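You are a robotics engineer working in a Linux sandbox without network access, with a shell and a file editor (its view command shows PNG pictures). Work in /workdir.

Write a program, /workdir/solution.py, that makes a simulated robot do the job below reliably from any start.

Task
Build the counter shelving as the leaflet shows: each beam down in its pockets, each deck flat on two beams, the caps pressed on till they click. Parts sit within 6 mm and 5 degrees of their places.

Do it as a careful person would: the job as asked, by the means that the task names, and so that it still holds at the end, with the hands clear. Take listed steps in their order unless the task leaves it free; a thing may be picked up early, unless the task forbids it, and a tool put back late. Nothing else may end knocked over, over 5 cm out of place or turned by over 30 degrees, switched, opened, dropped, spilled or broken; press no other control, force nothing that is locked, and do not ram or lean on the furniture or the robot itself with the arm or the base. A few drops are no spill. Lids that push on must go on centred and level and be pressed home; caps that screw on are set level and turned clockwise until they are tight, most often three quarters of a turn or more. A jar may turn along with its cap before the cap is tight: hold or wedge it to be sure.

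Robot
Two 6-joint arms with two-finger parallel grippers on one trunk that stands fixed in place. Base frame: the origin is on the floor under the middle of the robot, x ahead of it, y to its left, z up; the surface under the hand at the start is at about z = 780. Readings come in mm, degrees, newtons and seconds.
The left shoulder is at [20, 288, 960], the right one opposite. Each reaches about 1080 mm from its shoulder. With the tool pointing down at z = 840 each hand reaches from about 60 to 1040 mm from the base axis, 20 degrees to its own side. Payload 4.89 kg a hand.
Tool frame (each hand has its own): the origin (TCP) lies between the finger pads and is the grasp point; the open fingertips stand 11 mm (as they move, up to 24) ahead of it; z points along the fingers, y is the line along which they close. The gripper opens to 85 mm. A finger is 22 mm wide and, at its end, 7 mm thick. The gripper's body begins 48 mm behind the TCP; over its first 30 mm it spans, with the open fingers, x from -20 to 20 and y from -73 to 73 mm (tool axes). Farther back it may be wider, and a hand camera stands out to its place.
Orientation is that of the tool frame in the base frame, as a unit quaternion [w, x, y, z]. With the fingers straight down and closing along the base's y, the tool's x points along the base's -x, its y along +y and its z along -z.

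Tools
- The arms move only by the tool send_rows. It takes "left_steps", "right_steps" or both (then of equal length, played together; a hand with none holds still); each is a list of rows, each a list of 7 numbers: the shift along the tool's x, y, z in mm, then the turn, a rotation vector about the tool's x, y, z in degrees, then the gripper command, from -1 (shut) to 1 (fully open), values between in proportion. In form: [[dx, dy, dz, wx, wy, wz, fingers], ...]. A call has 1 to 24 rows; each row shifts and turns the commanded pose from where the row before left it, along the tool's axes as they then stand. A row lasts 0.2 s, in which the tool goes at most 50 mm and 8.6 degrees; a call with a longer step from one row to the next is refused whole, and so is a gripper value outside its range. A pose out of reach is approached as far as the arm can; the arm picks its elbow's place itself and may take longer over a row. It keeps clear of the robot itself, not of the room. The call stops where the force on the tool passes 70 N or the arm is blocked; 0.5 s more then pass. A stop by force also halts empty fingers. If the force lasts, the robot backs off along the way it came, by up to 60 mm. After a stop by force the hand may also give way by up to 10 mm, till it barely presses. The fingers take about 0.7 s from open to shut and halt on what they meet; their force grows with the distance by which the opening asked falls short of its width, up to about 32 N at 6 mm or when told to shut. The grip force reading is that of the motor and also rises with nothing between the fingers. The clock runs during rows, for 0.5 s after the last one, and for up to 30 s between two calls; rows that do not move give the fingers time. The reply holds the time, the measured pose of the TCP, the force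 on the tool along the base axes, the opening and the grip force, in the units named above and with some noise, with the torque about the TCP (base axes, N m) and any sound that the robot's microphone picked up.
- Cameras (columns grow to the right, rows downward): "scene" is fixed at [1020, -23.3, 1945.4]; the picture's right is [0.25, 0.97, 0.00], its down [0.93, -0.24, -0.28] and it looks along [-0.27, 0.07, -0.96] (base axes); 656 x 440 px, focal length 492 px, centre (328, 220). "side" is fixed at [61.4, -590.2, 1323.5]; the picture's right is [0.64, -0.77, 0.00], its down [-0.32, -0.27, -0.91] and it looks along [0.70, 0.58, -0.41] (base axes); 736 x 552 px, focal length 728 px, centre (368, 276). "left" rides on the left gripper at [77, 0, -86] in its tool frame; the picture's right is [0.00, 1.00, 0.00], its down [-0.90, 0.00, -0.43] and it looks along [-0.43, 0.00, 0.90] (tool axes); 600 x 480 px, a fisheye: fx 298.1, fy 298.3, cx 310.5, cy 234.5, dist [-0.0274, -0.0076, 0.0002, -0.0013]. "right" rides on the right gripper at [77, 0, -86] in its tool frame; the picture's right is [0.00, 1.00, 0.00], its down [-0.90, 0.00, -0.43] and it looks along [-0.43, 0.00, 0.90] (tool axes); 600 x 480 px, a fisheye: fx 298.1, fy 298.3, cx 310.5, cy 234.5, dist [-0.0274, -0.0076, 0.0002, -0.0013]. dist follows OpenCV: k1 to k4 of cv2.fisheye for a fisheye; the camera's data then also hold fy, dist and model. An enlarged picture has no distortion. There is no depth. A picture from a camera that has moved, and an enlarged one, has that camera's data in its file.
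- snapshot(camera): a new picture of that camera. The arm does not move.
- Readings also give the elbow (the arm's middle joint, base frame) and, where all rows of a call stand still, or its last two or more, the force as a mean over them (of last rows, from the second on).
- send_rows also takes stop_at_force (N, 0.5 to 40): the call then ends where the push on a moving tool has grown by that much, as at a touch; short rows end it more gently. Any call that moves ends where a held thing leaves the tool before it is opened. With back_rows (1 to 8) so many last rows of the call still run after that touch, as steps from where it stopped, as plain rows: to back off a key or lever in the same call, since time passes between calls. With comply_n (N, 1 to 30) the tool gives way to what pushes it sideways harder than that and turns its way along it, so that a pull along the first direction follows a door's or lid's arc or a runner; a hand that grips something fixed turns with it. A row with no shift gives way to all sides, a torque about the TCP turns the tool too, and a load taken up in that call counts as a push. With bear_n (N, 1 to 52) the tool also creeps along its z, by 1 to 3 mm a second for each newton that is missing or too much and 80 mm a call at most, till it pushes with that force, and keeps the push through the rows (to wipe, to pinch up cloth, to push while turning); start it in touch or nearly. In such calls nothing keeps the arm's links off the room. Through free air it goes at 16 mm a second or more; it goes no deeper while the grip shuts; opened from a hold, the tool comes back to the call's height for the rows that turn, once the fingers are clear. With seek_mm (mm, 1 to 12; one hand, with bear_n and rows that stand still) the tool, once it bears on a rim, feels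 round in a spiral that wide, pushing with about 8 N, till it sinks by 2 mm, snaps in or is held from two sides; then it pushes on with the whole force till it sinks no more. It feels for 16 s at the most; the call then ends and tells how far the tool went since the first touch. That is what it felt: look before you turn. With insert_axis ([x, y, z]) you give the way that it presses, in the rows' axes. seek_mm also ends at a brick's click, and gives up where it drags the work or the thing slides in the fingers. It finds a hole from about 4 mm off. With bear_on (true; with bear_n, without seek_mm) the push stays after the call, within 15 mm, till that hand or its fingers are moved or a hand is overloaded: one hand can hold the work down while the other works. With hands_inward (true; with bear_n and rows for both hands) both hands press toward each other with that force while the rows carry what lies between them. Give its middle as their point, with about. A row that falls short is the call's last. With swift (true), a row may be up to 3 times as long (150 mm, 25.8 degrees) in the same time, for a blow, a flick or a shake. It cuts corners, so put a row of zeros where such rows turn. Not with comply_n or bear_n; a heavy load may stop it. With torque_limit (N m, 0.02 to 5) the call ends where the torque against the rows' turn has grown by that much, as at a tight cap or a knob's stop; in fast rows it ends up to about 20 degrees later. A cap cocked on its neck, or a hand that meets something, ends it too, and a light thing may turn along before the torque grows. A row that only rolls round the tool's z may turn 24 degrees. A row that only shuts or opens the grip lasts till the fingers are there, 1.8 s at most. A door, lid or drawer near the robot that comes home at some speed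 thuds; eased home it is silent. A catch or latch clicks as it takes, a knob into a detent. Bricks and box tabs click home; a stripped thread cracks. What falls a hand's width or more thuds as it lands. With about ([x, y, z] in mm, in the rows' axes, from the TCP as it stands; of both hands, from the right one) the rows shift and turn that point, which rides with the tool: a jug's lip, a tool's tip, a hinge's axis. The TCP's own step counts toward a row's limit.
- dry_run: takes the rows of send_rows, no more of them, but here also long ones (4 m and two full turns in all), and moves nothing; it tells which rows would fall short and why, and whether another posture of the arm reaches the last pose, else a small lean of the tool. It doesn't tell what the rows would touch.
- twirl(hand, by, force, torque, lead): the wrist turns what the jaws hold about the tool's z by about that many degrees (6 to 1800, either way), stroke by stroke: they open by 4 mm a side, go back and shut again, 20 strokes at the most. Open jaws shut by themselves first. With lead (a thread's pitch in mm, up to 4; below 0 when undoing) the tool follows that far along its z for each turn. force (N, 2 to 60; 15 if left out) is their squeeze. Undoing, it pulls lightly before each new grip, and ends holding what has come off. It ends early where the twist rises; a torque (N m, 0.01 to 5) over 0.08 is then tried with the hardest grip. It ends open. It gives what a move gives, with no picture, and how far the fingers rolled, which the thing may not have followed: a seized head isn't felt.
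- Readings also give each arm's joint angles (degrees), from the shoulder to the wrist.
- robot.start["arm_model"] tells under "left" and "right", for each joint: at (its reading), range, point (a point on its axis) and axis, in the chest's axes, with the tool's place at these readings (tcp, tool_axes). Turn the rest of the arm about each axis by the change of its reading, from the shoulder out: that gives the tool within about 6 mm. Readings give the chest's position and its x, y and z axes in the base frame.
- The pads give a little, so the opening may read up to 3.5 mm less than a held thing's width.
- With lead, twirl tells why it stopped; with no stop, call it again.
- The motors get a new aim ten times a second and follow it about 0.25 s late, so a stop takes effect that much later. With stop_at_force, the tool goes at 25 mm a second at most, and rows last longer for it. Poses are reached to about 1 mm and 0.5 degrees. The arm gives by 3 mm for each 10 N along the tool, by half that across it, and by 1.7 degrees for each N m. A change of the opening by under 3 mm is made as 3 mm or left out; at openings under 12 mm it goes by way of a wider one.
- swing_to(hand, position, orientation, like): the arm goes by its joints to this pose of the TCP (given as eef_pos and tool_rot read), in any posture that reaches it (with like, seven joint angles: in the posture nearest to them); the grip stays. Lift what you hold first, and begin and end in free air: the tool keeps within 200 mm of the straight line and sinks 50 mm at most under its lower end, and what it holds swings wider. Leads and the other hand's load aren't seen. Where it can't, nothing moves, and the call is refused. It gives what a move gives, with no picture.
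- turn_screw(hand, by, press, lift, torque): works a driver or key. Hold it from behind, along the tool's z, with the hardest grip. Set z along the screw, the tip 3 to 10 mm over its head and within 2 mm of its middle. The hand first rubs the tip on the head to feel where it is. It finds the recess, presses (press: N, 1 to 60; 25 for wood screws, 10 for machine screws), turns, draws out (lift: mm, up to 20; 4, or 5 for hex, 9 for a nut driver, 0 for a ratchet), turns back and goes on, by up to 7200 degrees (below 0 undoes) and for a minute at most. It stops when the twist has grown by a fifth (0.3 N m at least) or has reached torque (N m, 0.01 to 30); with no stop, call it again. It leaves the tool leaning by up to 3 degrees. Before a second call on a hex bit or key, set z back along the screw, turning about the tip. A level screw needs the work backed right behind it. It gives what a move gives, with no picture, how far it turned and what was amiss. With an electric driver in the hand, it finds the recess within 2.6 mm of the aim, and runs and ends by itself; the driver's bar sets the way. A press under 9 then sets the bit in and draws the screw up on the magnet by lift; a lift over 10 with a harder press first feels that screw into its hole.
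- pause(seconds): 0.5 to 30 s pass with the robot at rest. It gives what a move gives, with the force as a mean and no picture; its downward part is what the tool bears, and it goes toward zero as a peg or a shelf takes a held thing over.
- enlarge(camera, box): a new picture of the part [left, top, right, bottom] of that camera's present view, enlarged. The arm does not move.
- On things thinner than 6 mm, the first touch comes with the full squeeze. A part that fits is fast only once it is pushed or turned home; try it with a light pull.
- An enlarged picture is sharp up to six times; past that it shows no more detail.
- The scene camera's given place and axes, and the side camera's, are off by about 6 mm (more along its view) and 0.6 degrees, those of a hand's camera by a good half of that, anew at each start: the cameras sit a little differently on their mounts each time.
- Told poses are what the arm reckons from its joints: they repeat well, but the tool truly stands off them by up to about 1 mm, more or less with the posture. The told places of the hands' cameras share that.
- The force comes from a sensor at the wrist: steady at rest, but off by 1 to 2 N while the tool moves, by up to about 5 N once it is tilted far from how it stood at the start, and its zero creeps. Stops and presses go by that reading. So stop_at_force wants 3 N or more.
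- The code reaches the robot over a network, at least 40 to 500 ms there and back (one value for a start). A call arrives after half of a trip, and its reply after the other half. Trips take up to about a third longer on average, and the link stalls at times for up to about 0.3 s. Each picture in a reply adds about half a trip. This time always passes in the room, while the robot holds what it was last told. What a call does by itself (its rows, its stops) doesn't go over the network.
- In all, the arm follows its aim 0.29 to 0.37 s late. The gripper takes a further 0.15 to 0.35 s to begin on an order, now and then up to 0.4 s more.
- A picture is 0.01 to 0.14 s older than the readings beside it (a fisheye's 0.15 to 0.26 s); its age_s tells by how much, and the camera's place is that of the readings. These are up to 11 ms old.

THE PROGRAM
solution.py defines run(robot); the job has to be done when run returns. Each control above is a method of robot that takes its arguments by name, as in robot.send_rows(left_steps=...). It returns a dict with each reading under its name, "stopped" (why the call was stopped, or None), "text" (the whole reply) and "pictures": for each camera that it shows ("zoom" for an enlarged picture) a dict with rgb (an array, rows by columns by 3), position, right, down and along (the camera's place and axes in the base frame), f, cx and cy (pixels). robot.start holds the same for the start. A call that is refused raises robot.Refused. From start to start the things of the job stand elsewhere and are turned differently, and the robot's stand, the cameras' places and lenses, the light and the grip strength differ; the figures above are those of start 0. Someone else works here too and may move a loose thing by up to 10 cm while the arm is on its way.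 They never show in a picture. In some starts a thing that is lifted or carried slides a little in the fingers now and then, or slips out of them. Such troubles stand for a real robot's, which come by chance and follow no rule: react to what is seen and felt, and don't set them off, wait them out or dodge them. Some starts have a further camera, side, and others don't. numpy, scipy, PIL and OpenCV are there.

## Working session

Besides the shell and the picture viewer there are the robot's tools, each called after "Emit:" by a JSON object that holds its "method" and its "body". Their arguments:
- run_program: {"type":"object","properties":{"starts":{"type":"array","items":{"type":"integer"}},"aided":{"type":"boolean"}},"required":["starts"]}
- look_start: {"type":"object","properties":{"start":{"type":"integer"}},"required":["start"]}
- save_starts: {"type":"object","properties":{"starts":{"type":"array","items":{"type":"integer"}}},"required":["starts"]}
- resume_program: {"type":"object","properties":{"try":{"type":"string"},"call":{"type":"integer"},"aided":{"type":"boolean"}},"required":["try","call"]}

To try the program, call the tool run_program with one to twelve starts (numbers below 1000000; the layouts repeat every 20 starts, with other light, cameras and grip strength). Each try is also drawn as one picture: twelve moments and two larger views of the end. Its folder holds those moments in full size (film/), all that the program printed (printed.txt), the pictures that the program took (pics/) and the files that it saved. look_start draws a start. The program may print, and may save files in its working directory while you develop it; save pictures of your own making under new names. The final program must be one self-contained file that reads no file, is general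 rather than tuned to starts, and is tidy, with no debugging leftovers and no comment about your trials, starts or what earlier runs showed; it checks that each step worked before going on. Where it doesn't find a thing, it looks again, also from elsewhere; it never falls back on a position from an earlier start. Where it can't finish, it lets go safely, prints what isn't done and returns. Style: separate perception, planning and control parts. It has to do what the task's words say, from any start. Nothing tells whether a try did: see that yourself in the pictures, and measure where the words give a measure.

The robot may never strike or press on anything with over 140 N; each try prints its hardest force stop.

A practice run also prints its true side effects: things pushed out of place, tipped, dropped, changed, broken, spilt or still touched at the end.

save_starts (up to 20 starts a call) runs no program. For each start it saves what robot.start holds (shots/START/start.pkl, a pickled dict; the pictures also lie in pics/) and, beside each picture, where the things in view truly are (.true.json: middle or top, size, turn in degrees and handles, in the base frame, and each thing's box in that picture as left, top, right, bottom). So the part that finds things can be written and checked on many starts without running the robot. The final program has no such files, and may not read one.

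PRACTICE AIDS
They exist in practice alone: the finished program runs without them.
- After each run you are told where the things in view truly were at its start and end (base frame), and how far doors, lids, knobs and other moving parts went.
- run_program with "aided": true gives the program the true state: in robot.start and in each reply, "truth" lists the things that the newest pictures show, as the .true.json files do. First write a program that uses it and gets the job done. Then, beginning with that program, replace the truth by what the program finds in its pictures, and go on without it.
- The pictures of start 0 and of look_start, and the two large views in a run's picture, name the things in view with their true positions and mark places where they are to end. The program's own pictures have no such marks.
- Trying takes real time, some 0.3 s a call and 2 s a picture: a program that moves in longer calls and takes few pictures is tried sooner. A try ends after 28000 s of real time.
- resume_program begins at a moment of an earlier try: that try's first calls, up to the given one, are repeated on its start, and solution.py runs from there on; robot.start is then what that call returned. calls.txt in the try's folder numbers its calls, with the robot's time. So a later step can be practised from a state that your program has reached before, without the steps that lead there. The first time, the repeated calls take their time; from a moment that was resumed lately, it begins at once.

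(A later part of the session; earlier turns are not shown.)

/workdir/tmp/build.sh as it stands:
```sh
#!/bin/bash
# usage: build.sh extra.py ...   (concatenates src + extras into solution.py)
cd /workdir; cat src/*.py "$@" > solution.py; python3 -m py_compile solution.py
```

```bash
cd /workdir; grep -v "  press\|  post\|shelving\|align\|load\|then" runs/040_start105/log.txt | cut -c1-170 | awk '!/pull/ || NR%8==0'
```

```text
c106 p2 t248 inspect post [866.9 -395.9 798.1] [0.70 0.69 0.67] [[0.73 0.46] [0.75 0.60] [0.75 179.6]]
c106 p2 t248 MOVE Pick post [866.7 -396.0 797.4 90.9 -0.06 0.17] right 87.0 [-0.00 16.4 -3.68 80.2 80.2 -61.5]
c110 p3 t260 glance 0.77 114.5 [-0.07 -0.55 0.08] 0.10
c112 p3 t265 approach None [0.18 -0.06 -0.63 0.19 0.20 -0.40] [0.30 0.40 0.10]
c113 p3 t267 shut 19.9 20 [-1.60 0.40 -0.30] 37.1
c113 p3 t267 lifted 19.9 [-1.60 0.40 -0.30]
c115 p3 t270   pull 13.8 10.8 [-1.80 11.2 -0.20] [0.30 0.50 0.20] [400.2 450.4 1149.9]
c140 p3 t324   pull 12.5 21.1 [7.50 22.2 -0.20] [-14.9 0.80 51.1] [857.6 310.3 811.9]
c148 p3 t342   pull 6.90 45.0 [1.90 46.1 -0.80] [-12.0 -2.30 50.0] [858.1 309.6 811.8]
c156 p3 t376   pull 3.00 44.5 [0.20 45.6 8.40] [-9.30 -5.10 49.9] [858.8 308.4 811.7]
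c164 p3 t410   pull -0.40 45.1 [-5.80 46.2 13.8] [-5.60 -7.90 48.6] [859.3 307.4 812.1]
c172 p3 t444   pull -3.00 44.5 [-6.60 45.6 15.3] [-4.00 -10.0 48.1] [859.8 306.5 811.9]
c180 p3 t478   pull -5.50 46.3 [-6.70 47.4 16.6] [-2.60 -12.0 47.4] [860.1 305.6 812.0]
c188 p3 t510   pull -30.9 -0.50 [1.80 0.60 7.90] [-3.40 -12.8 48.8] [860.4 304.7 811.9]
c192 p3 t520 CHECKPOINT built 2 real 789 cpu 4 MB 187
c226 p18 t588 fixtures [0.76 -5.04 -0.01 -0.00 0.00 -0.47] [1.26 -4.76 -1.10 -0.00 -0.00 -0.53]
c226 p18 t588 CHECKPOINT built 2 real 848 cpu 6 MB 400
c231 p20 t623 inspect post [866.8 -435.1 793.5] [0.78 0.76 0.75] [[0.53 0.17] [0.55 0.18] [0.53 179.9]]
c231 p20 t623 MOVE Drag post [866.4 -435.4 793.6 92.9 0.48 0.23] right 90.4 [793.7 -447.6 793.6 90.7 -23.6 -22.7] True [855.2 -531.4 820.5]
c235 p21 t645 glance 0.63 81.2 [-0.19 0.15 -0.51] 0.15
c238 p21 t650 touch True [0.33 0.17 -0.67] [-0.50 -0.30 1.00]
c239 p21 t652   drag 0 [0.23 0.17 -0.87] [-1.10 0.20 8.20]
c240 p21 t654   drag 1 [-14.6 -0.03 -0.97] [2.20 -0.70 8.60]
c241 p21 t656   drag 2 [-29.4 -0.13 -1.07] [1.20 0.30 9.80]
c242 p21 t658   drag 3 [-44.4 0.37 -0.97] [2.40 0.10 6.60]
c243 p21 t660   drag 4 [-59.7 0.27 -1.27] [3.10 0.90 8.00]
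c244 p21 t662   drag 5 [-74.2 0.57 -1.07] [2.70 0.80 7.90]
c245 p21 t664   drag 6 [-89.3 0.37 -1.07] [2.80 1.40 7.90]
c246 p21 t666   drag 7 [-103.7 0.87 -1.07] [2.60 1.00 7.60]
c253 p23 t678 inspect post [793.7 -447.6 793.6] [0.10 0.11 0.68 0.04] [[0.57 0.37] [4.13 5.90] [10.4 179.4] [71.5 149.4]]
c253 p23 t678 CHECKPOINT built 2 real 972 cpu 41 MB 400
c253 p23 t678 MOVE Pick post [803.0 -452.0 792.5 -34.7 -110.0 105.4] right 6.15 [0.00 -16.6 -6.79 -90.7 -90.7 -52.4]
c257 p24 t691 glance 0.68 118.6 [0.32 0.40 0.23] 0.83
c259 p24 t695 approach None [0.07 -0.34 -0.31 -0.06 0.05 -0.37] [0.60 -0.80 -0.70]
c260 p24 t697 shut 19.9 20 [1.10 -0.90 -0.30] 36.8
c261 p24 t701 lifted 19.9 [-0.40 0.90 -3.00]
c262 p25 t701 INSERT front left post 0.00
c265 p25 t715 watched True [0.27 255.7 135.7]
c277 p32 t730 descend 6 True [-0.74 -0.21 -0.08] [-0.80 1.90 0.10] [-0.13 -0.17 -0.26]
c281 p34 t733 SEATED front left post 0.78 173.7 [0.07 -0.00 0.09 0.01 -0.07 0.07]
c281 p34 t733 CHECKPOINT built 3 real 1038 cpu 42 MB 400
c288 p36 t764 inspect post [979.7 -166.7 788.6] [0.81 0.79 0.77] [[1.33 0.61] [1.36 0.82] [1.36 0.87]]
c288 p36 t764 CHECKPOINT built 3 real 1073 cpu 54 MB 400
c288 p36 t764 MOVE Pick post [979.2 -167.5 789.6 88.5 23.3 21.5] right 77.3 [-5.55 20.7 -3.68 67.4 87.9 -51.7]
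c291 p37 t772 glance 0.77 114.5 [0.10 -0.54 -0.39] 0.14
c293 p37 t776 approach None [-0.13 -0.25 -0.40 0.17 -0.20 -0.10] [0.30 -0.10 1.10]
c294 p37 t778 shut 20.8 20 [1.10 0.30 4.30] 37.0
c295 p37 t782 lifted 20.8 [0.40 0.10 -2.80]
c296 p38 t782 INSERT front right post 11.3
c299 p38 t796 watched True [-49.3 279.1 79.4]
c308 p43 t806 descend 6 True [-0.17 -0.02 27.3] [-0.70 2.10 0.40] [-0.05 -0.15 -0.23]
c311 p45 t808 descend 12 True [-0.89 -0.28 26.2] [0.90 0.60 -1.70] [-0.07 -0.29 -0.15]
c314 p47 t813 descend 20 False [-0.22 -0.82 0.33] [-3.40 0.80 17.1] [-0.22 -0.03 -0.18]
c319 p49 t818 SEATED front right post 0.85 163.4 [-0.09 0.24 -0.48 -0.15 -0.00 0.12]
c319 p49 t818 CHECKPOINT built 4 real 1149 cpu 56 MB 400
```

```bash
cd /workdir; rm -rf tmp/src_041; cp -r src tmp/src_041; tmp/build.sh tmp/dev.py; cat tmp/sum.sh
```

```text
#!/bin/bash
# usage: sum.sh RUNDIR  : short account of a run
grep -e MOVE -e TROUBLE -e LOST -e STAGE -e found -e peek -e gone -e reply /workdir/runs/$1/log.txt | grep -v -e 'stopped: .*by more than' | sed -e 's/\.[0-9]* / /g' -e 's/\.[0-9]*\]/]/g' -e 's/ p[0-9]* t[0-9]*//' | cut -c1-${2:-120}; grep CHECKP /workdir/runs/$1/log.txt | tail -1
```

Emit:
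{"method": "run_program", "body": {"starts": [127,139,120,132,135,136]}}

```text
start 127: the program ran to its end; ended at 2107 s after 979 calls; force stops 0; side effects: none; picture: runs/041_start127/film.png
truly, at the start (base frame, mm): shelving post middle [1096.0, -337.0, 787.0], turned -160.0 degrees; shelving post middle [1074.0, -169.0, 787.0], turned 128.0 degrees; shelving post middle [1010.0, 46.0, 787.0], turned 153.0 degrees; shelving post middle [872.0, -181.0, 825.0], turned -146.0 degrees; shelving beam middle [776.0, -229.0, 801.0], turned -90.0 degrees; shelving beam middle [742.0, -230.0, 799.0], turned -90.0 degrees; shelving beam middle [710.0, -230.0, 801.0], turned -90.0 degrees; shelving beam middle [575.0, -193.0, 791.0], turned 90.0 degrees; shelving beam middle [648.0, -230.0, 799.0], turned -90.0 degrees; shelving beam middle [615.0, -230.0, 799.0], turned -90.0 degrees; shelving deck middle [648.0, 425.0, 806.0], turned -90.0 degrees; shelving deck middle [767.0, 425.0, 806.0], turned -90.0 degrees; shelving deck middle [888.0, 441.0, 806.0], turned 99.0 degrees; post cap middle [574.0, 276.0, 790.0], turned 125.0 degrees; post cap middle [688.0, 308.0, 797.0], turned -76.0 degrees; post cap middle [635.0, -82.0, 797.0], turned -90.0 degrees
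truly, at the end (base frame, mm): shelving post middle [618.0, 210.0, 921.0], turned -90.0 degrees; shelving post middle [699.0, -9.0, 921.0], turned 91.0 degrees; shelving post middle [619.0, -10.0, 921.0], turned 90.0 degrees; shelving post middle [698.0, 211.0, 921.0], turned 90.0 degrees; shelving beam middle [699.0, 102.0, 1019.0], turned 90.0 degrees; shelving beam middle [618.0, 101.0, 1019.0], turned 90.0 degrees; shelving beam middle [618.0, 99.0, 944.0], turned -90.0 degrees; shelving beam middle [699.0, 100.0, 869.0], turned 90.0 degrees; shelving beam middle [618.0, 102.0, 869.0], turned -90.0 degrees; shelving beam middle [699.0, 100.0, 944.0], turned -90.0 degrees; shelving deck middle [659.0, 101.0, 1042.0], turned -90.0 degrees; shelving deck middle [659.0, 100.0, 967.0], turned -90.0 degrees; shelving deck middle [659.0, 101.0, 892.0], turned 90.0 degrees; post cap middle [618.0, -9.0, 1043.0], turned -91.0 degrees; post cap middle [698.0, 211.0, 1043.0], turned -89.0 degrees; post cap middle [699.0, -9.0, 1043.0], turned -89.0 degrees
The shelving is built.

start 139: the program ran to its end; ended at 971 s after 347 calls; force stops 0; side effects: none; picture: runs/041_start139/film.png
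truly, at the start (base frame, mm): shelving post middle [860.0, -156.0, 812.0], turned -158.0 degrees; shelving post middle [765.0, -250.0, 816.0], turned 179.0 degrees; shelving post middle [859.0, -264.0, 913.0], turned 96.0 degrees; shelving beam middle [780.0, -280.0, 799.0], turned -90.0 degrees; shelving beam middle [747.0, -280.0, 799.0], turned -90.0 degrees; shelving beam middle [715.0, -280.0, 799.0], turned -90.0 degrees; shelving beam middle [682.0, -280.0, 799.0], turned -90.0 degrees; shelving beam middle [649.0, -280.0, 799.0], turned -90.0 degrees; shelving beam middle [615.0, -280.0, 799.0], turned -90.0 degrees; shelving deck middle [657.0, 407.0, 806.0], turned 92.0 degrees; shelving deck middle [759.0, 376.0, 806.0], turned -90.0 degrees; shelving deck middle [949.0, 380.0, 805.0], turned 98.0 degrees; post cap middle [578.0, 234.0, 790.0], turned 105.0 degrees; post cap middle [697.0, 232.0, 797.0], turned -90.0 degrees; post cap middle [634.0, -132.0, 797.0], turned -90.0 degrees; post cap middle [699.0, -132.0, 797.0], turned -90.0 degrees
truly, at the end (base frame, mm): shelving post middle [698.0, -60.0, 921.0], turned 91.0 degrees; shelving post middle [617.0, 160.0, 921.0], turned 90.0 degrees; shelving post middle [976.0, 20.0, 787.0], turned -174.0 degrees; shelving post middle [697.0, 160.0, 921.0], turned 90.0 degrees; shelving beam middle [780.0, -280.0, 799.0], turned -90.0 degrees; shelving beam middle [747.0, -280.0, 799.0], turned -90.0 degrees; shelving beam middle [715.0, -280.0, 799.0], turned -90.0 degrees; shelving beam middle [682.0, -280.0, 799.0], turned -90.0 degrees; shelving beam middle [649.0, -280.0, 799.0], turned -90.0 degrees; shelving beam middle [615.0, -280.0, 799.0], turned -90.0 degrees; shelving deck middle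 [657.0, 407.0, 806.0], turned 92.0 degrees; shelving deck middle [759.0, 376.0, 806.0], turned -90.0 degrees; shelving deck middle [950.0, 380.0, 805.0], turned 98.0 degrees; post cap middle [578.0, 234.0, 790.0], turned 105.0 degrees; post cap middle [697.0, 232.0, 797.0], turned -90.0 degrees; post cap middle [634.0, -132.0, 797.0], turned -90.0 degrees
Not done: front right post, rear beam of level 1, front beam of level 1, deck of level 1, rear beam of level 2, front beam of level 2, deck of level 2, rear beam of level 3, front beam of level 3, deck of level 3, rear left cap, rear right cap, front left cap, front right cap

start 120: the program ran to its end; ended at 1629 s after 786 calls; force stops 0; side effects: none; picture: runs/041_start120/film.png
truly, at the start (base frame, mm): shelving post middle [956.0, -130.0, 794.0], turned -108.0 degrees; shelving post middle [980.0, 4.0, 789.0], turned -117.0 degrees; shelving post middle [726.0, -234.0, 821.0], turned 72.0 degrees; shelving post middle [866.0, -161.0, 825.0], turned 68.0 degrees; shelving beam middle [781.0, -230.0, 799.0], turned -90.0 degrees; shelving beam middle [747.0, -230.0, 799.0], turned -90.0 degrees; shelving beam middle [854.0, -363.0, 791.0], turned 0.0 degrees; shelving beam middle [681.0, -230.0, 799.0], turned -90.0 degrees; shelving beam middle [648.0, -230.0, 799.0], turned -90.0 degrees; shelving beam middle [615.0, -230.0, 799.0], turned -90.0 degrees; shelving deck middle [649.0, 425.0, 806.0], turned -90.0 degrees; shelving deck middle [765.0, 425.0, 806.0], turned -90.0 degrees; shelving deck middle [953.0, 410.0, 803.0], turned -142.0 degrees; post cap middle [660.0, 281.0, 797.0], turned 12.0 degrees; post cap middle [700.0, 282.0, 797.0], turned -90.0 degrees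; post cap middle [635.0, -82.0, 797.0], turned -90.0 degrees
truly, at the end (base frame, mm): shelving post middle [619.0, 210.0, 921.0], turned 90.0 degrees; shelving post middle [617.0, -10.0, 921.0], turned 90.0 degrees; shelving post middle [699.0, 209.0, 921.0], turned -90.0 degrees; shelving post middle [697.0, -10.0, 921.0], turned -91.0 degrees; shelving beam middle [618.0, 100.0, 1019.0], turned 89.0 degrees; shelving beam middle [698.0, 99.0, 1019.0], turned -91.0 degrees; shelving beam middle [698.0, 100.0, 869.0], turned -91.0 degrees; shelving beam middle [699.0, 99.0, 944.0], turned -91.0 degrees; shelving beam middle [618.0, 100.0, 944.0], turned -90.0 degrees; shelving beam middle [618.0, 101.0, 869.0], turned -90.0 degrees; shelving deck middle [658.0, 100.0, 1042.0], turned -90.0 degrees; shelving deck middle [659.0, 100.0, 892.0], turned -90.0 degrees; shelving deck middle [659.0, 99.0, 967.0], turned -90.0 degrees; post cap middle [699.0, 209.0, 1043.0], turned 90.0 degrees; post cap middle [619.0, 210.0, 1043.0], turned -90.0 degrees; post cap middle [697.0, -10.0, 1043.0], turned -90.0 degrees
The shelving is built.

start 132: the program ran to its end; ended at 1742 s after 862 calls; force stops 0; side effects: none; picture: runs/041_start132/film.png
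truly, at the start (base frame, mm): shelving post middle [715.0, -258.0, 813.0], turned 78.0 degrees; shelving post middle [805.0, -376.0, 823.0], turned 46.0 degrees; shelving post middle [968.0, -363.0, 793.0], turned -146.0 degrees; shelving post middle [936.0, -131.0, 805.0], turned -46.0 degrees; shelving beam middle [780.0, -380.0, 799.0], turned -90.0 degrees; shelving beam middle [747.0, -380.0, 799.0], turned -90.0 degrees; shelving beam middle [714.0, -380.0, 799.0], turned -90.0 degrees; shelving beam middle [681.0, -380.0, 799.0], turned -90.0 degrees; shelving beam middle [648.0, -380.0, 799.0], turned -90.0 degrees; shelving beam middle [615.0, -380.0, 799.0], turned -90.0 degrees; shelving deck middle [659.0, 259.0, 806.0], turned 92.0 degrees; shelving deck middle [765.0, 275.0, 806.0], turned -90.0 degrees; shelving deck middle [922.0, 360.0, 803.0], turned 90.0 degrees; post cap middle [580.0, 128.0, 789.0], turned -70.0 degrees; post cap middle [638.0, 127.0, 797.0], turned 152.0 degrees; post cap middle [633.0, -234.0, 797.0], turned -93.0 degrees
truly, at the end (base frame, mm): shelving post middle [619.0, 60.0, 921.0], turned -91.0 degrees; shelving post middle [699.0, 59.0, 921.0], turned -90.0 degrees; shelving post middle [699.0, -160.0, 921.0], turned 89.0 degrees; shelving post middle [618.0, -160.0, 921.0], turned -91.0 degrees; shelving beam middle [619.0, -48.0, 869.0], turned 90.0 degrees; shelving beam middle [699.0, -50.0, 1019.0], turned -90.0 degrees; shelving beam middle [619.0, -49.0, 1019.0], turned -90.0 degrees; shelving beam middle [619.0, -50.0, 944.0], turned -90.0 degrees; shelving beam middle [699.0, -49.0, 944.0], turned -90.0 degrees; shelving beam middle [699.0, -51.0, 869.0], turned 90.0 degrees; shelving deck middle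 [660.0, -50.0, 1042.0], turned 90.0 degrees; shelving deck middle [660.0, -50.0, 967.0], turned -90.0 degrees; shelving deck middle [660.0, -51.0, 892.0], turned 90.0 degrees; post cap middle [618.0, -160.0, 1043.0], turned 90.0 degrees; post cap middle [620.0, 60.0, 1043.0], turned -90.0 degrees; post cap middle [699.0, -160.0, 1043.0], turned -90.0 degrees
The shelving is built.

start 135: the program ran to its end; ended at 3063 s after 1419 calls; force stops 0; side effects: none; picture: runs/041_start135/film.png
truly, at the start (base frame, mm): shelving post middle [853.0, -243.0, 808.0], turned 120.0 degrees; shelving post middle [815.0, -403.0, 824.0], turned 47.0 degrees; shelving post middle [714.0, -412.0, 817.0], turned 68.0 degrees; shelving post middle [1003.0, -198.0, 787.0], turned -3.0 degrees; shelving beam middle [780.0, -380.0, 799.0], turned -90.0 degrees; shelving beam middle [747.0, -380.0, 799.0], turned -90.0 degrees; shelving beam middle [714.0, -380.0, 799.0], turned -90.0 degrees; shelving beam middle [681.0, -380.0, 799.0], turned -90.0 degrees; shelving beam middle [648.0, -380.0, 799.0], turned -90.0 degrees; shelving beam middle [615.0, -380.0, 799.0], turned -90.0 degrees; shelving deck middle [646.0, 275.0, 806.0], turned -90.0 degrees; shelving deck middle [767.0, 368.0, 803.0], turned -78.0 degrees; shelving deck middle [949.0, 282.0, 803.0], turned -28.0 degrees; post cap middle [633.0, 132.0, 797.0], turned -90.0 degrees; post cap middle [671.0, 144.0, 797.0], turned -47.0 degrees; post cap middle [634.0, -232.0, 797.0], turned -90.0 degrees
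truly, at the end (base frame, mm): shelving post middle [697.0, 60.0, 921.0], turned -90.0 degrees; shelving post middle [697.0, -160.0, 921.0], turned -91.0 degrees; shelving post middle [617.0, 59.0, 921.0], turned -90.0 degrees; shelving post middle [617.0, -160.0, 921.0], turned 90.0 degrees; shelving beam middle [617.0, -49.0, 1019.0], turned -90.0 degrees; shelving beam middle [697.0, -50.0, 869.0], turned 90.0 degrees; shelving beam middle [617.0, -50.0, 869.0], turned 90.0 degrees; shelving beam middle [697.0, -49.0, 944.0], turned -90.0 degrees; shelving beam middle [617.0, -50.0, 944.0], turned -90.0 degrees; shelving beam middle [697.0, -50.0, 1019.0], turned -90.0 degrees; shelving deck middle [657.0, -51.0, 892.0], turned -90.0 degrees; shelving deck middle [658.0, -51.0, 967.0], turned -90.0 degrees; shelving deck middle [658.0, -51.0, 1042.0], turned -90.0 degrees; post cap middle [691.0, 195.0, 801.0], turned -178.0 degrees; post cap middle [616.0, 59.0, 1043.0], turned 90.0 degrees; post cap middle [697.0, 59.0, 1043.0], turned -90.0 degrees
Not done: front right cap

start 136: the program ran to its end; ended at 1496 s after 790 calls; force stops 0; side effects: none; picture: runs/041_start136/film.png
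truly, at the start (base frame, mm): shelving post middle [792.0, -171.0, 807.0], turned 93.0 degrees; shelving post middle [755.0, -410.0, 802.0], turned -179.0 degrees; shelving post middle [1047.0, -170.0, 789.0], turned -126.0 degrees; shelving post middle [867.0, -590.0, 796.0], turned 44.0 degrees; shelving beam middle [830.0, -280.0, 799.0], turned -90.0 degrees; shelving beam middle [797.0, -280.0, 799.0], turned -90.0 degrees; shelving beam middle [764.0, -280.0, 799.0], turned -90.0 degrees; shelving beam middle [731.0, -280.0, 799.0], turned -90.0 degrees; shelving beam middle [698.0, -280.0, 799.0], turned -90.0 degrees; shelving beam middle [664.0, -280.0, 799.0], turned -90.0 degrees; shelving deck middle [688.0, 394.0, 806.0], turned 77.0 degrees; shelving deck middle [815.0, 375.0, 806.0], turned -90.0 degrees; shelving deck middle [994.0, 442.0, 803.0], turned -147.0 degrees; post cap middle [685.0, 232.0, 797.0], turned -90.0 degrees; post cap middle [729.0, 223.0, 797.0], turned -39.0 degrees; post cap middle [685.0, -132.0, 797.0], turned -90.0 degrees
truly, at the end (base frame, mm): shelving post middle [668.0, 160.0, 921.0], turned -91.0 degrees; shelving post middle [748.0, 160.0, 921.0], turned -90.0 degrees; shelving post middle [667.0, -60.0, 921.0], turned 90.0 degrees; shelving post middle [748.0, -60.0, 921.0], turned 89.0 degrees; shelving beam middle [668.0, 50.0, 944.0], turned -90.0 degrees; shelving beam middle [668.0, 50.0, 1019.0], turned 90.0 degrees; shelving beam middle [748.0, 49.0, 1019.0], turned 90.0 degrees; shelving beam middle [748.0, 49.0, 944.0], turned 90.0 degrees; shelving beam middle [748.0, 49.0, 869.0], turned -90.0 degrees; shelving beam middle [668.0, 48.0, 869.0], turned 90.0 degrees; shelving deck middle [709.0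, 50.0, 892.0], turned 90.0 degrees; shelving deck middle [709.0, 50.0, 967.0], turned -90.0 degrees; shelving deck middle [708.0, 50.0, 1042.0], turned -90.0 degrees; post cap middle [668.0, 160.0, 1043.0], turned -91.0 degrees; post cap middle [748.0, -60.0, 1043.0], turned -91.0 degrees; post cap middle [748.0, 159.0, 1043.0], turned -91.0 degrees
The shelving is built.
```

```bash
cd /workdir; tmp/sum.sh 041_start139 150; echo; tail -40 runs/041_start139/log.txt | cut -c1-170
```

```text
c36 found post 3
c36 found beam 6
c36 found deck 3
c36 found cap 4
c36 peek [1021 60 796] 24
c45 found post [[[973 24 786] 0]]
c45 found beam []
c52 MOVE Pick post [859 -263 913 -0 -0 96] right 3 [-16 0 16 0 132 0]
c84 found post [[[725 -260 803] 0]]
c84 found beam []
c88 MOVE Pick post [860 -154 812 -93 -36 -3] right 7 [0 -16 -21 -80 80 61]
c118 MOVE Pick post [765 -248 815 1 126 126] right 20 [0 21 2 90 90 -52]
c181 gone post [937 17 787] 0.12
c181 found post []
c181 found beam []
c181 found post []
c181 found beam []
c181 peek [1021 60 796] 24
c189 found post [[[975 23 786] 0]]
c189 found beam []
c199 found post []
c199 found beam []
c240 found post []
c240 found beam []
c240 found post []
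c240 found beam []
c240 peek [1021 60 796] 24
c248 found post [[[973 24 786] 0]]
c248 found beam []
c287 found post []
c287 found beam []
c287 found post []
c287 found beam []
c287 peek [1021 60 796] 24
c296 found post [[[975 22 786] 0]]
c296 found beam []
c337 found post []
c337 found beam []
c337 found post []
c337 found beam []
c337 peek [1021 60 796] 24
c345 found post [[[973 26 786] 0]]
c345 found beam []
c345 p141 t955 CHECKPOINT built 3 real 1143 cpu 259 MB 659

c189 p75 t474 CHECKPOINT built 3 real 569 cpu 109 MB 659
c189 p75 t474 stirred [937.7 17.2]
c199 p78 t510 found post []
c199 p78 t510 found beam []
c205 p80 t536 inspect post [975.3 23.4 786.7] [0.37 0.37 0.34] [[1.39 1.82] [4.72 1.80] [6.92 1.82]]
c205 p80 t536   wider 0.54 [941.6 16.7 787.2]
c205 p80 t536 CHECKPOINT built 3 real 632 cpu 129 MB 659
c205 p80 t536 HOOK PICK None
c240 p96 t612 found post []
c240 p96 t612 found beam []
c240 p96 t612 found post []
c240 p96 t612 found beam []
c240 p96 t612 peek [1021.3 60.8 796.0] 24
c248 p99 t659 found post [[[973.6 24.0 786.9] 0.46]]
c248 p99 t659 found beam []
c248 p99 t659 CHECKPOINT built 3 real 770 cpu 163 MB 659
c253 p101 t683 inspect post [973.6 24.0 786.9] [0.26 0.36 0.36] [[0.74 2.53] [4.44 2.45] [8.60 178.4]]
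c253 p101 t683   wider 0.53 [938.0 18.2 787.2]
c253 p101 t683 CHECKPOINT built 3 real 806 cpu 178 MB 659
c253 p101 t683 HOOK PICK None
c287 p117 t756 found post []
c287 p117 t756 found beam []
c287 p117 t756 found post []
c287 p117 t756 found beam []
c287 p117 t756 peek [1021.3 60.8 796.0] 24
c296 p120 t808 found post [[[975.2 22.0 786.7] 0.42]]
c296 p120 t808 found beam []
c296 p120 t808 CHECKPOINT built 3 real 956 cpu 212 MB 659
c302 p122 t834 inspect post [975.2 22.0 786.7] [0.36 0.36 0.34] [[1.74 1.82] [2.79 2.19] [5.77 1.83]]
c302 p122 t834   wider 0.53 [938.9 16.9 787.1]
c302 p122 t834 CHECKPOINT built 3 real 999 cpu 227 MB 659
c302 p122 t834 HOOK PICK None
c337 p138 t909 found post []
c337 p138 t909 found beam []
c337 p138 t909 found post []
c337 p138 t909 found beam []
c337 p138 t909 peek [1021.3 60.8 796.0] 24
c345 p141 t955 found post [[[973.4 26.3 786.2] 0.41]]
c345 p141 t955 found beam []
c345 p141 t955 CHECKPOINT built 3 real 1143 cpu 259 MB 659
```

```bash
cd /workdir; tmp/sum.sh 041_start135 130 | awk '/cap/{f=1} {print}' | cut -c1-130 | tail -90
```

```text
c1132 TROUBLE a cap has moved
c1138 found cap []
c1138 found cap []
c1142 MOVE Pick cap [691 193 802 52 76 59] left 5 [0 17 19 100 100 -41]
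c1145 TROUBLE a cap has moved
c1151 found cap []
c1151 found cap []
c1155 MOVE Pick cap [691 193 802 52 76 60] left 5 [0 17 19 100 100 -41]
c1158 TROUBLE a cap has moved
c1164 found cap []
c1164 found cap []
c1168 MOVE Pick cap [691 193 802 52 76 60] left 5 [0 17 19 100 100 -41]
c1171 TROUBLE a cap has moved
c1177 found cap []
c1177 found cap []
c1181 MOVE Pick cap [691 193 802 52 76 60] left 5 [0 17 19 100 100 -41]
c1184 TROUBLE a cap has moved
c1190 found cap []
c1190 found cap []
c1194 MOVE Pick cap [691 193 802 52 76 61] left 5 [0 17 19 100 100 -41]
c1197 TROUBLE a cap has moved
c1203 found cap []
c1203 found cap []
c1207 MOVE Pick cap [691 193 802 52 76 59] left 5 [0 17 19 100 100 -41]
c1210 TROUBLE a cap has moved
c1216 found cap []
c1216 found cap []
c1220 MOVE Pick cap [691 193 802 52 76 59] left 5 [0 17 19 100 100 -41]
c1223 TROUBLE a cap has moved
c1229 found cap []
c1229 found cap []
c1233 MOVE Pick cap [691 193 802 52 76 59] left 5 [0 17 19 100 100 -41]
c1236 TROUBLE a cap has moved
c1242 found cap []
c1242 found cap []
c1246 MOVE Pick cap [691 193 802 52 76 59] left 5 [0 17 19 100 100 -41]
c1249 TROUBLE a cap has moved
c1255 found cap []
c1255 found cap []
c1259 MOVE Pick cap [691 193 802 52 76 60] left 5 [0 17 19 100 100 -41]
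c1262 TROUBLE a cap has moved
c1268 found cap []
c1268 found cap []
c1272 MOVE Pick cap [691 193 802 52 76 59] left 5 [0 17 19 100 100 -41]
c1275 TROUBLE a cap has moved
c1281 found cap []
c1281 found cap []
c1285 MOVE Pick cap [691 193 802 52 76 60] left 5 [0 17 19 100 100 -41]
c1288 TROUBLE a cap has moved
c1294 found cap []
c1294 found cap []
c1298 MOVE Pick cap [691 193 802 52 76 60] left 5 [0 17 19 100 100 -41]
c1301 TROUBLE a cap has moved
c1307 found cap []
c1307 found cap []
c1311 MOVE Pick cap [691 193 801 52 76 59] left 5 [0 17 19 100 100 -41]
c1314 TROUBLE a cap has moved
c1320 found cap []
c1320 found cap []
c1324 MOVE Pick cap [691 193 802 52 76 59] left 5 [0 17 19 100 100 -41]
c1327 TROUBLE a cap has moved
c1333 found cap []
c1333 found cap []
c1337 MOVE Pick cap [691 193 802 52 76 61] left 5 [0 17 19 100 100 -41]
c1340 TROUBLE a cap has moved
c1346 found cap []
c1346 found cap []
c1350 MOVE Pick cap [691 193 802 52 76 60] left 5 [0 17 19 100 100 -41]
c1353 TROUBLE a cap has moved
c1359 found cap []
c1359 found cap []
c1363 MOVE Pick cap [691 193 801 52 76 61] left 5 [0 17 19 100 100 -41]
c1366 TROUBLE a cap has moved
c1372 found cap []
c1372 found cap []
c1376 MOVE Pick cap [691 193 801 52 75 61] left 5 [0 17 19 100 100 -41]
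c1379 TROUBLE a cap has moved
c1385 found cap []
c1385 found cap []
c1389 MOVE Pick cap [691 193 802 52 76 60] left 5 [0 17 19 100 100 -41]
c1392 TROUBLE a cap has moved
c1398 found cap []
c1398 found cap []
c1402 MOVE Pick cap [691 193 802 51 76 60] left 5 [0 17 19 100 100 -41]
c1405 TROUBLE a cap has moved
c1411 found cap []
c1411 found cap []
c1415 MOVE Pick cap [691 193 802 52 76 61] left 5 [0 17 19 100 100 -41]
c1418 TROUBLE a cap has moved
c1418 p591 t3058 CHECKPOINT built 16 real 3932 cpu 414 MB 655
```

```bash
cd /workdir; grep -n "cap" runs/041_start135/log.txt | cut -c1-190 | sed -n 1,60p; echo; grep -e TROUBLE -e LOST -e gone runs/041_start1{27,20,32,35,36}/log.txt | grep -v "a cap has moved" | cut -c1-150
```

```text
4:c36 p16 t68 found cap 4
700:c654 p259 t1468 inspect cap [635.4 -232.4 796.4] [0.80 0.79 0.78] [[0.70 2.52] [0.36 2.99] [0.36 3.00]]
701:c654 p259 t1468 MOVE Pick cap [635.5 -232.6 797.0 -2.02 -0.03 90.1] right 2.85 [-6.32 0.00 21.4 0.00 165.0 0.00]
707:c662 p261 t1487 INSERT rear left cap 0.00
746:c686 p270 t1525 SEATED rear left cap 0.70 48.5 [0.35 0.16 -0.40 -0.04 0.04 0.11]
748:c691 p272 t1540 inspect cap [580.8 -284.5 793.4] [0.77 0.75 0.38] [[0.91 1.57] [0.91 1.60] [1.44 23.4]]
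749:c691 p272 t1540 MOVE Pick cap [580.5 -284.3 792.6 -27.2 -11.6 45.1] right 2.85 [-6.32 0.00 21.4 0.00 165.0 0.00]
755:c699 p274 t1556 INSERT rear right cap 0.00
785:c719 p281 t1590 SEATED rear right cap 0.77 52.1 [-0.09 0.11 0.05 -0.00 -0.03 0.00]
787:c724 p283 t1605 inspect cap [670.7 145.5 797.2] [0.58 0.57 0.58] [[2.66 3.42] [2.43 5.41] [2.95 1.63]]
788:c724 p283 t1605 MOVE Pick cap [671.8 143.1 796.9 0.77 -2.16 133.7] left 4.98 [0.00 -6.24 21.1 -119.3 -119.3 -15.7]
794:c732 p285 t1622 INSERT front left cap 0.27
833:c758 p294 t1668 SEATED front left cap 0.64 41.9 [0.30 -0.13 0.06 0.05 0.09 -0.06]
835:c763 p296 t1682 inspect cap [634.7 131.0 796.8] [0.75 0.80 0.78] [[2.59 3.87] [2.39 7.08] [2.39 7.07]]
836:c763 p296 t1682 MOVE Pick cap [632.6 130.8 795.7 -4.93 2.37 90.6] left 2.85 [6.32 0.00 21.4 178.5 0.00 -23.5]
842:c771 p298 t1699 INSERT front right cap 0.00
845:c778 p301 t1715 found cap [[[690.8 176.0 802.2] 0.80]]
849:c789 p306 t1747 inspect cap [690.5 174.8 801.9] [0.79 0.78 0.76] [[1.48 1.55] [1.47 1.55] [1.47 1.54]]
850:c789 p306 t1747 MOVE Pick cap [690.5 175.2 800.5 86.2 55.1 -86.8] left 47.4 [-15.4 0.00 0.00 0.00 90.0 0.00]
860:c807 p311 t1788 inspect cap [695.0 194.2 795.4] [0.41 0.39 0.38] [[5.36 114.4] [5.33 114.5] [5.35 114.4]]
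862:c813 p314 t1803 found cap [[[694.1 194.0 803.9] 0.46]]
863:c813 p314 t1803 found cap []
865:c817 p316 t1812 inspect cap [694.1 194.0 803.9] [0.33 0.32 0.31] [[2.54 7.52] [2.44 7.96] [5.02 92.7]]
867:c823 p319 t1826 found cap [[[695.6 194.3 804.6] 0.46]]
868:c823 p319 t1826 found cap []
871:c857 p334 t1898 found cap [[[692.7 194.6 800.6] 0.59]]
872:c862 p336 t1913 inspect cap [692.7 194.6 800.6] [0.29 0.20 0.29] [[5.43 94.8] [3.10 91.0] [3.13 17.6]]
874:c868 p339 t1925 found cap [[[692.2 195.0 803.0] 0.43]]
875:c868 p339 t1925 found cap []
878:c901 p354 t1994 found cap [[[692.8 194.6 801.0] 0.59]]
879:c906 p356 t2010 inspect cap [692.8 194.6 801.0] [0.29 0.20 0.29] [[4.98 93.5] [2.86 90.0] [2.72 17.3]]
881:c912 p359 t2022 found cap [[[692.2 194.9 802.6] 0.43]]
882:c912 p359 t2022 found cap []
885:c945 p374 t2091 found cap [[[692.5 194.8 800.9] 0.59]]
886:c950 p376 t2106 inspect cap [692.5 194.8 800.9] [0.30 0.20 0.30] [[5.15 95.6] [2.89 91.7] [2.84 17.9]]
888:c956 p379 t2118 found cap [[[692.0 195.2 802.8] 0.43]]
889:c956 p379 t2118 found cap []
892:c989 p394 t2187 found cap [[[692.7 194.8 800.8] 0.59]]
893:c994 p396 t2203 inspect cap [692.7 194.8 800.8] [0.31 0.19 0.30] [[5.20 95.5] [3.03 91.8] [2.84 19.2]]
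895:c1000 p399 t2215 found cap [[[692.2 195.2 802.7] 0.42]]
896:c1000 p399 t2215 found cap []
899:c1033 p414 t2284 found cap [[[692.6 195.1 801.0] 0.60]]
900:c1038 p416 t2299 inspect cap [692.6 195.1 801.0] [0.42 0.42 0.29] [[1.15 94.5] [1.17 95.7] [1.93 25.5]]
902:c1038 p416 t2299 MOVE Pick cap [691.8 194.7 801.7 56.4 76.1 57.9] left 5.75 [0.00 17.1 19.8 100.8 100.8 -41.8]
904:c1041 p417 t2306 TROUBLE a cap has moved
907:c1047 p420 t2318 found cap []
908:c1047 p420 t2318 found cap []
909:c1051 p422 t2325 inspect cap [691.8 194.7 801.7] [0.47 0.45 0.32] [[1.45 3.71] [1.46 3.96] [1.73 85.4]]
911:c1051 p422 t2325 MOVE Pick cap [691.2 193.5 802.3 52.4 76.5 59.5] left 5.75 [0.00 17.1 19.8 100.8 100.8 -41.8]
913:c1054 p423 t2332 TROUBLE a cap has moved
916:c1060 p426 t2343 found cap []
917:c1060 p426 t2343 found cap []
918:c1064 p428 t2351 inspect cap [691.2 193.5 802.3] [0.46 0.45 0.31] [[0.11 1.04] [0.24 1.08] [1.01 83.3]]
920:c1064 p428 t2351 MOVE Pick cap [691.1 193.6 802.3 52.5 76.3 60.6] left 5.75 [0.00 17.1 19.8 100.8 100.8 -41.8]
922:c1067 p429 t2357 TROUBLE a cap has moved
925:c1073 p432 t2368 found cap []
926:c1073 p432 t2368 found cap []
927:c1077 p434 t2376 inspect cap [691.1 193.6 802.3] [0.46 0.45 0.31] [[0.27 1.15] [0.59 1.14] [0.83 83.8]]
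929:c1077 p434 t2376 MOVE Pick cap [691.4 193.7 802.3 52.6 76.1 61.9] left 5.75 [0.00 17.1 19.8 100.8 100.8 -41.8]
931:c1080 p435 t2383 TROUBLE a cap has moved

runs/041_start127/log.txt:c211 p71 t528 one has gone
runs/041_start127/log.txt:c269 p96 t700 one has gone
runs/041_start127/log.txt:c360 p124 t971 TROUBLE a post has moved
runs/041_start127/log.txt:c366 p127 t983 gone post [1068.2 -204.2 825.0] 0.13
runs/041_start127/log.txt:c688 p256 t1600 TROUBLE the rear beam of level 3 isn't in its place
runs/041_start132/log.txt:c326 p122 t682 LOST [744.3 -311.0 962.6]
runs/041_start132/log.txt:c332 p125 t694 TROUBLE a part has slipped out of the right hand
runs/041_start132/log.txt:c839 p311 t1698 TROUBLE the front right cap doesn't go in
runs/041_start135/log.txt:c246 p88 t582 TROUBLE the rear beam of level 1 has slid too far in the fingers
runs/041_start135/log.txt:c288 p103 t702 TROUBLE the rear beam of level 1 has slid too far in the fingers
runs/041_start135/log.txt:c772 p298 t1702 LOST [636.3 127.6 1087.4]
runs/041_start135/log.txt:c778 p301 t1715 TROUBLE a part has slipped out of the left hand
runs/041_start135/log.txt:c823 p319 t1826 one has gone
runs/041_start135/log.txt:c868 p339 t1925 one has gone
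runs/041_start135/log.txt:c912 p359 t2022 one has gone
runs/041_start135/log.txt:c956 p379 t2118 one has gone
runs/041_start135/log.txt:c1000 p399 t2215 one has gone
runs/041_start136/log.txt:c342 p114 t731 TROUBLE the fingers met something on the way to a deck
runs/041_start136/log.txt:c348 p117 t744 gone deck [815.4 375.4 794.2] 0.04
runs/041_start136/log.txt:c761 p283 t1447 TROUBLE the front right cap doesn't go in
```

```bash
cd /workdir; ls; wc -l src/*.py
```

```text
__pycache__
pics
runs
shots
solution.py
src
start0
tmp
    74 src/a_geometry.py
    66 src/b_kinematics.py
   355 src/c_shapes.py
   114 src/d_camera.py
   186 src/e_fit.py
   413 src/f_find.py
   151 src/g_paths.py
   414 src/h_plans.py
   286 src/h_shifts.py
    72 src/i_views.py
   208 src/k_arm.py
   295 src/m_watch.py
   296 src/n_handle.py
   171 src/p_job.py
  3101 total
```

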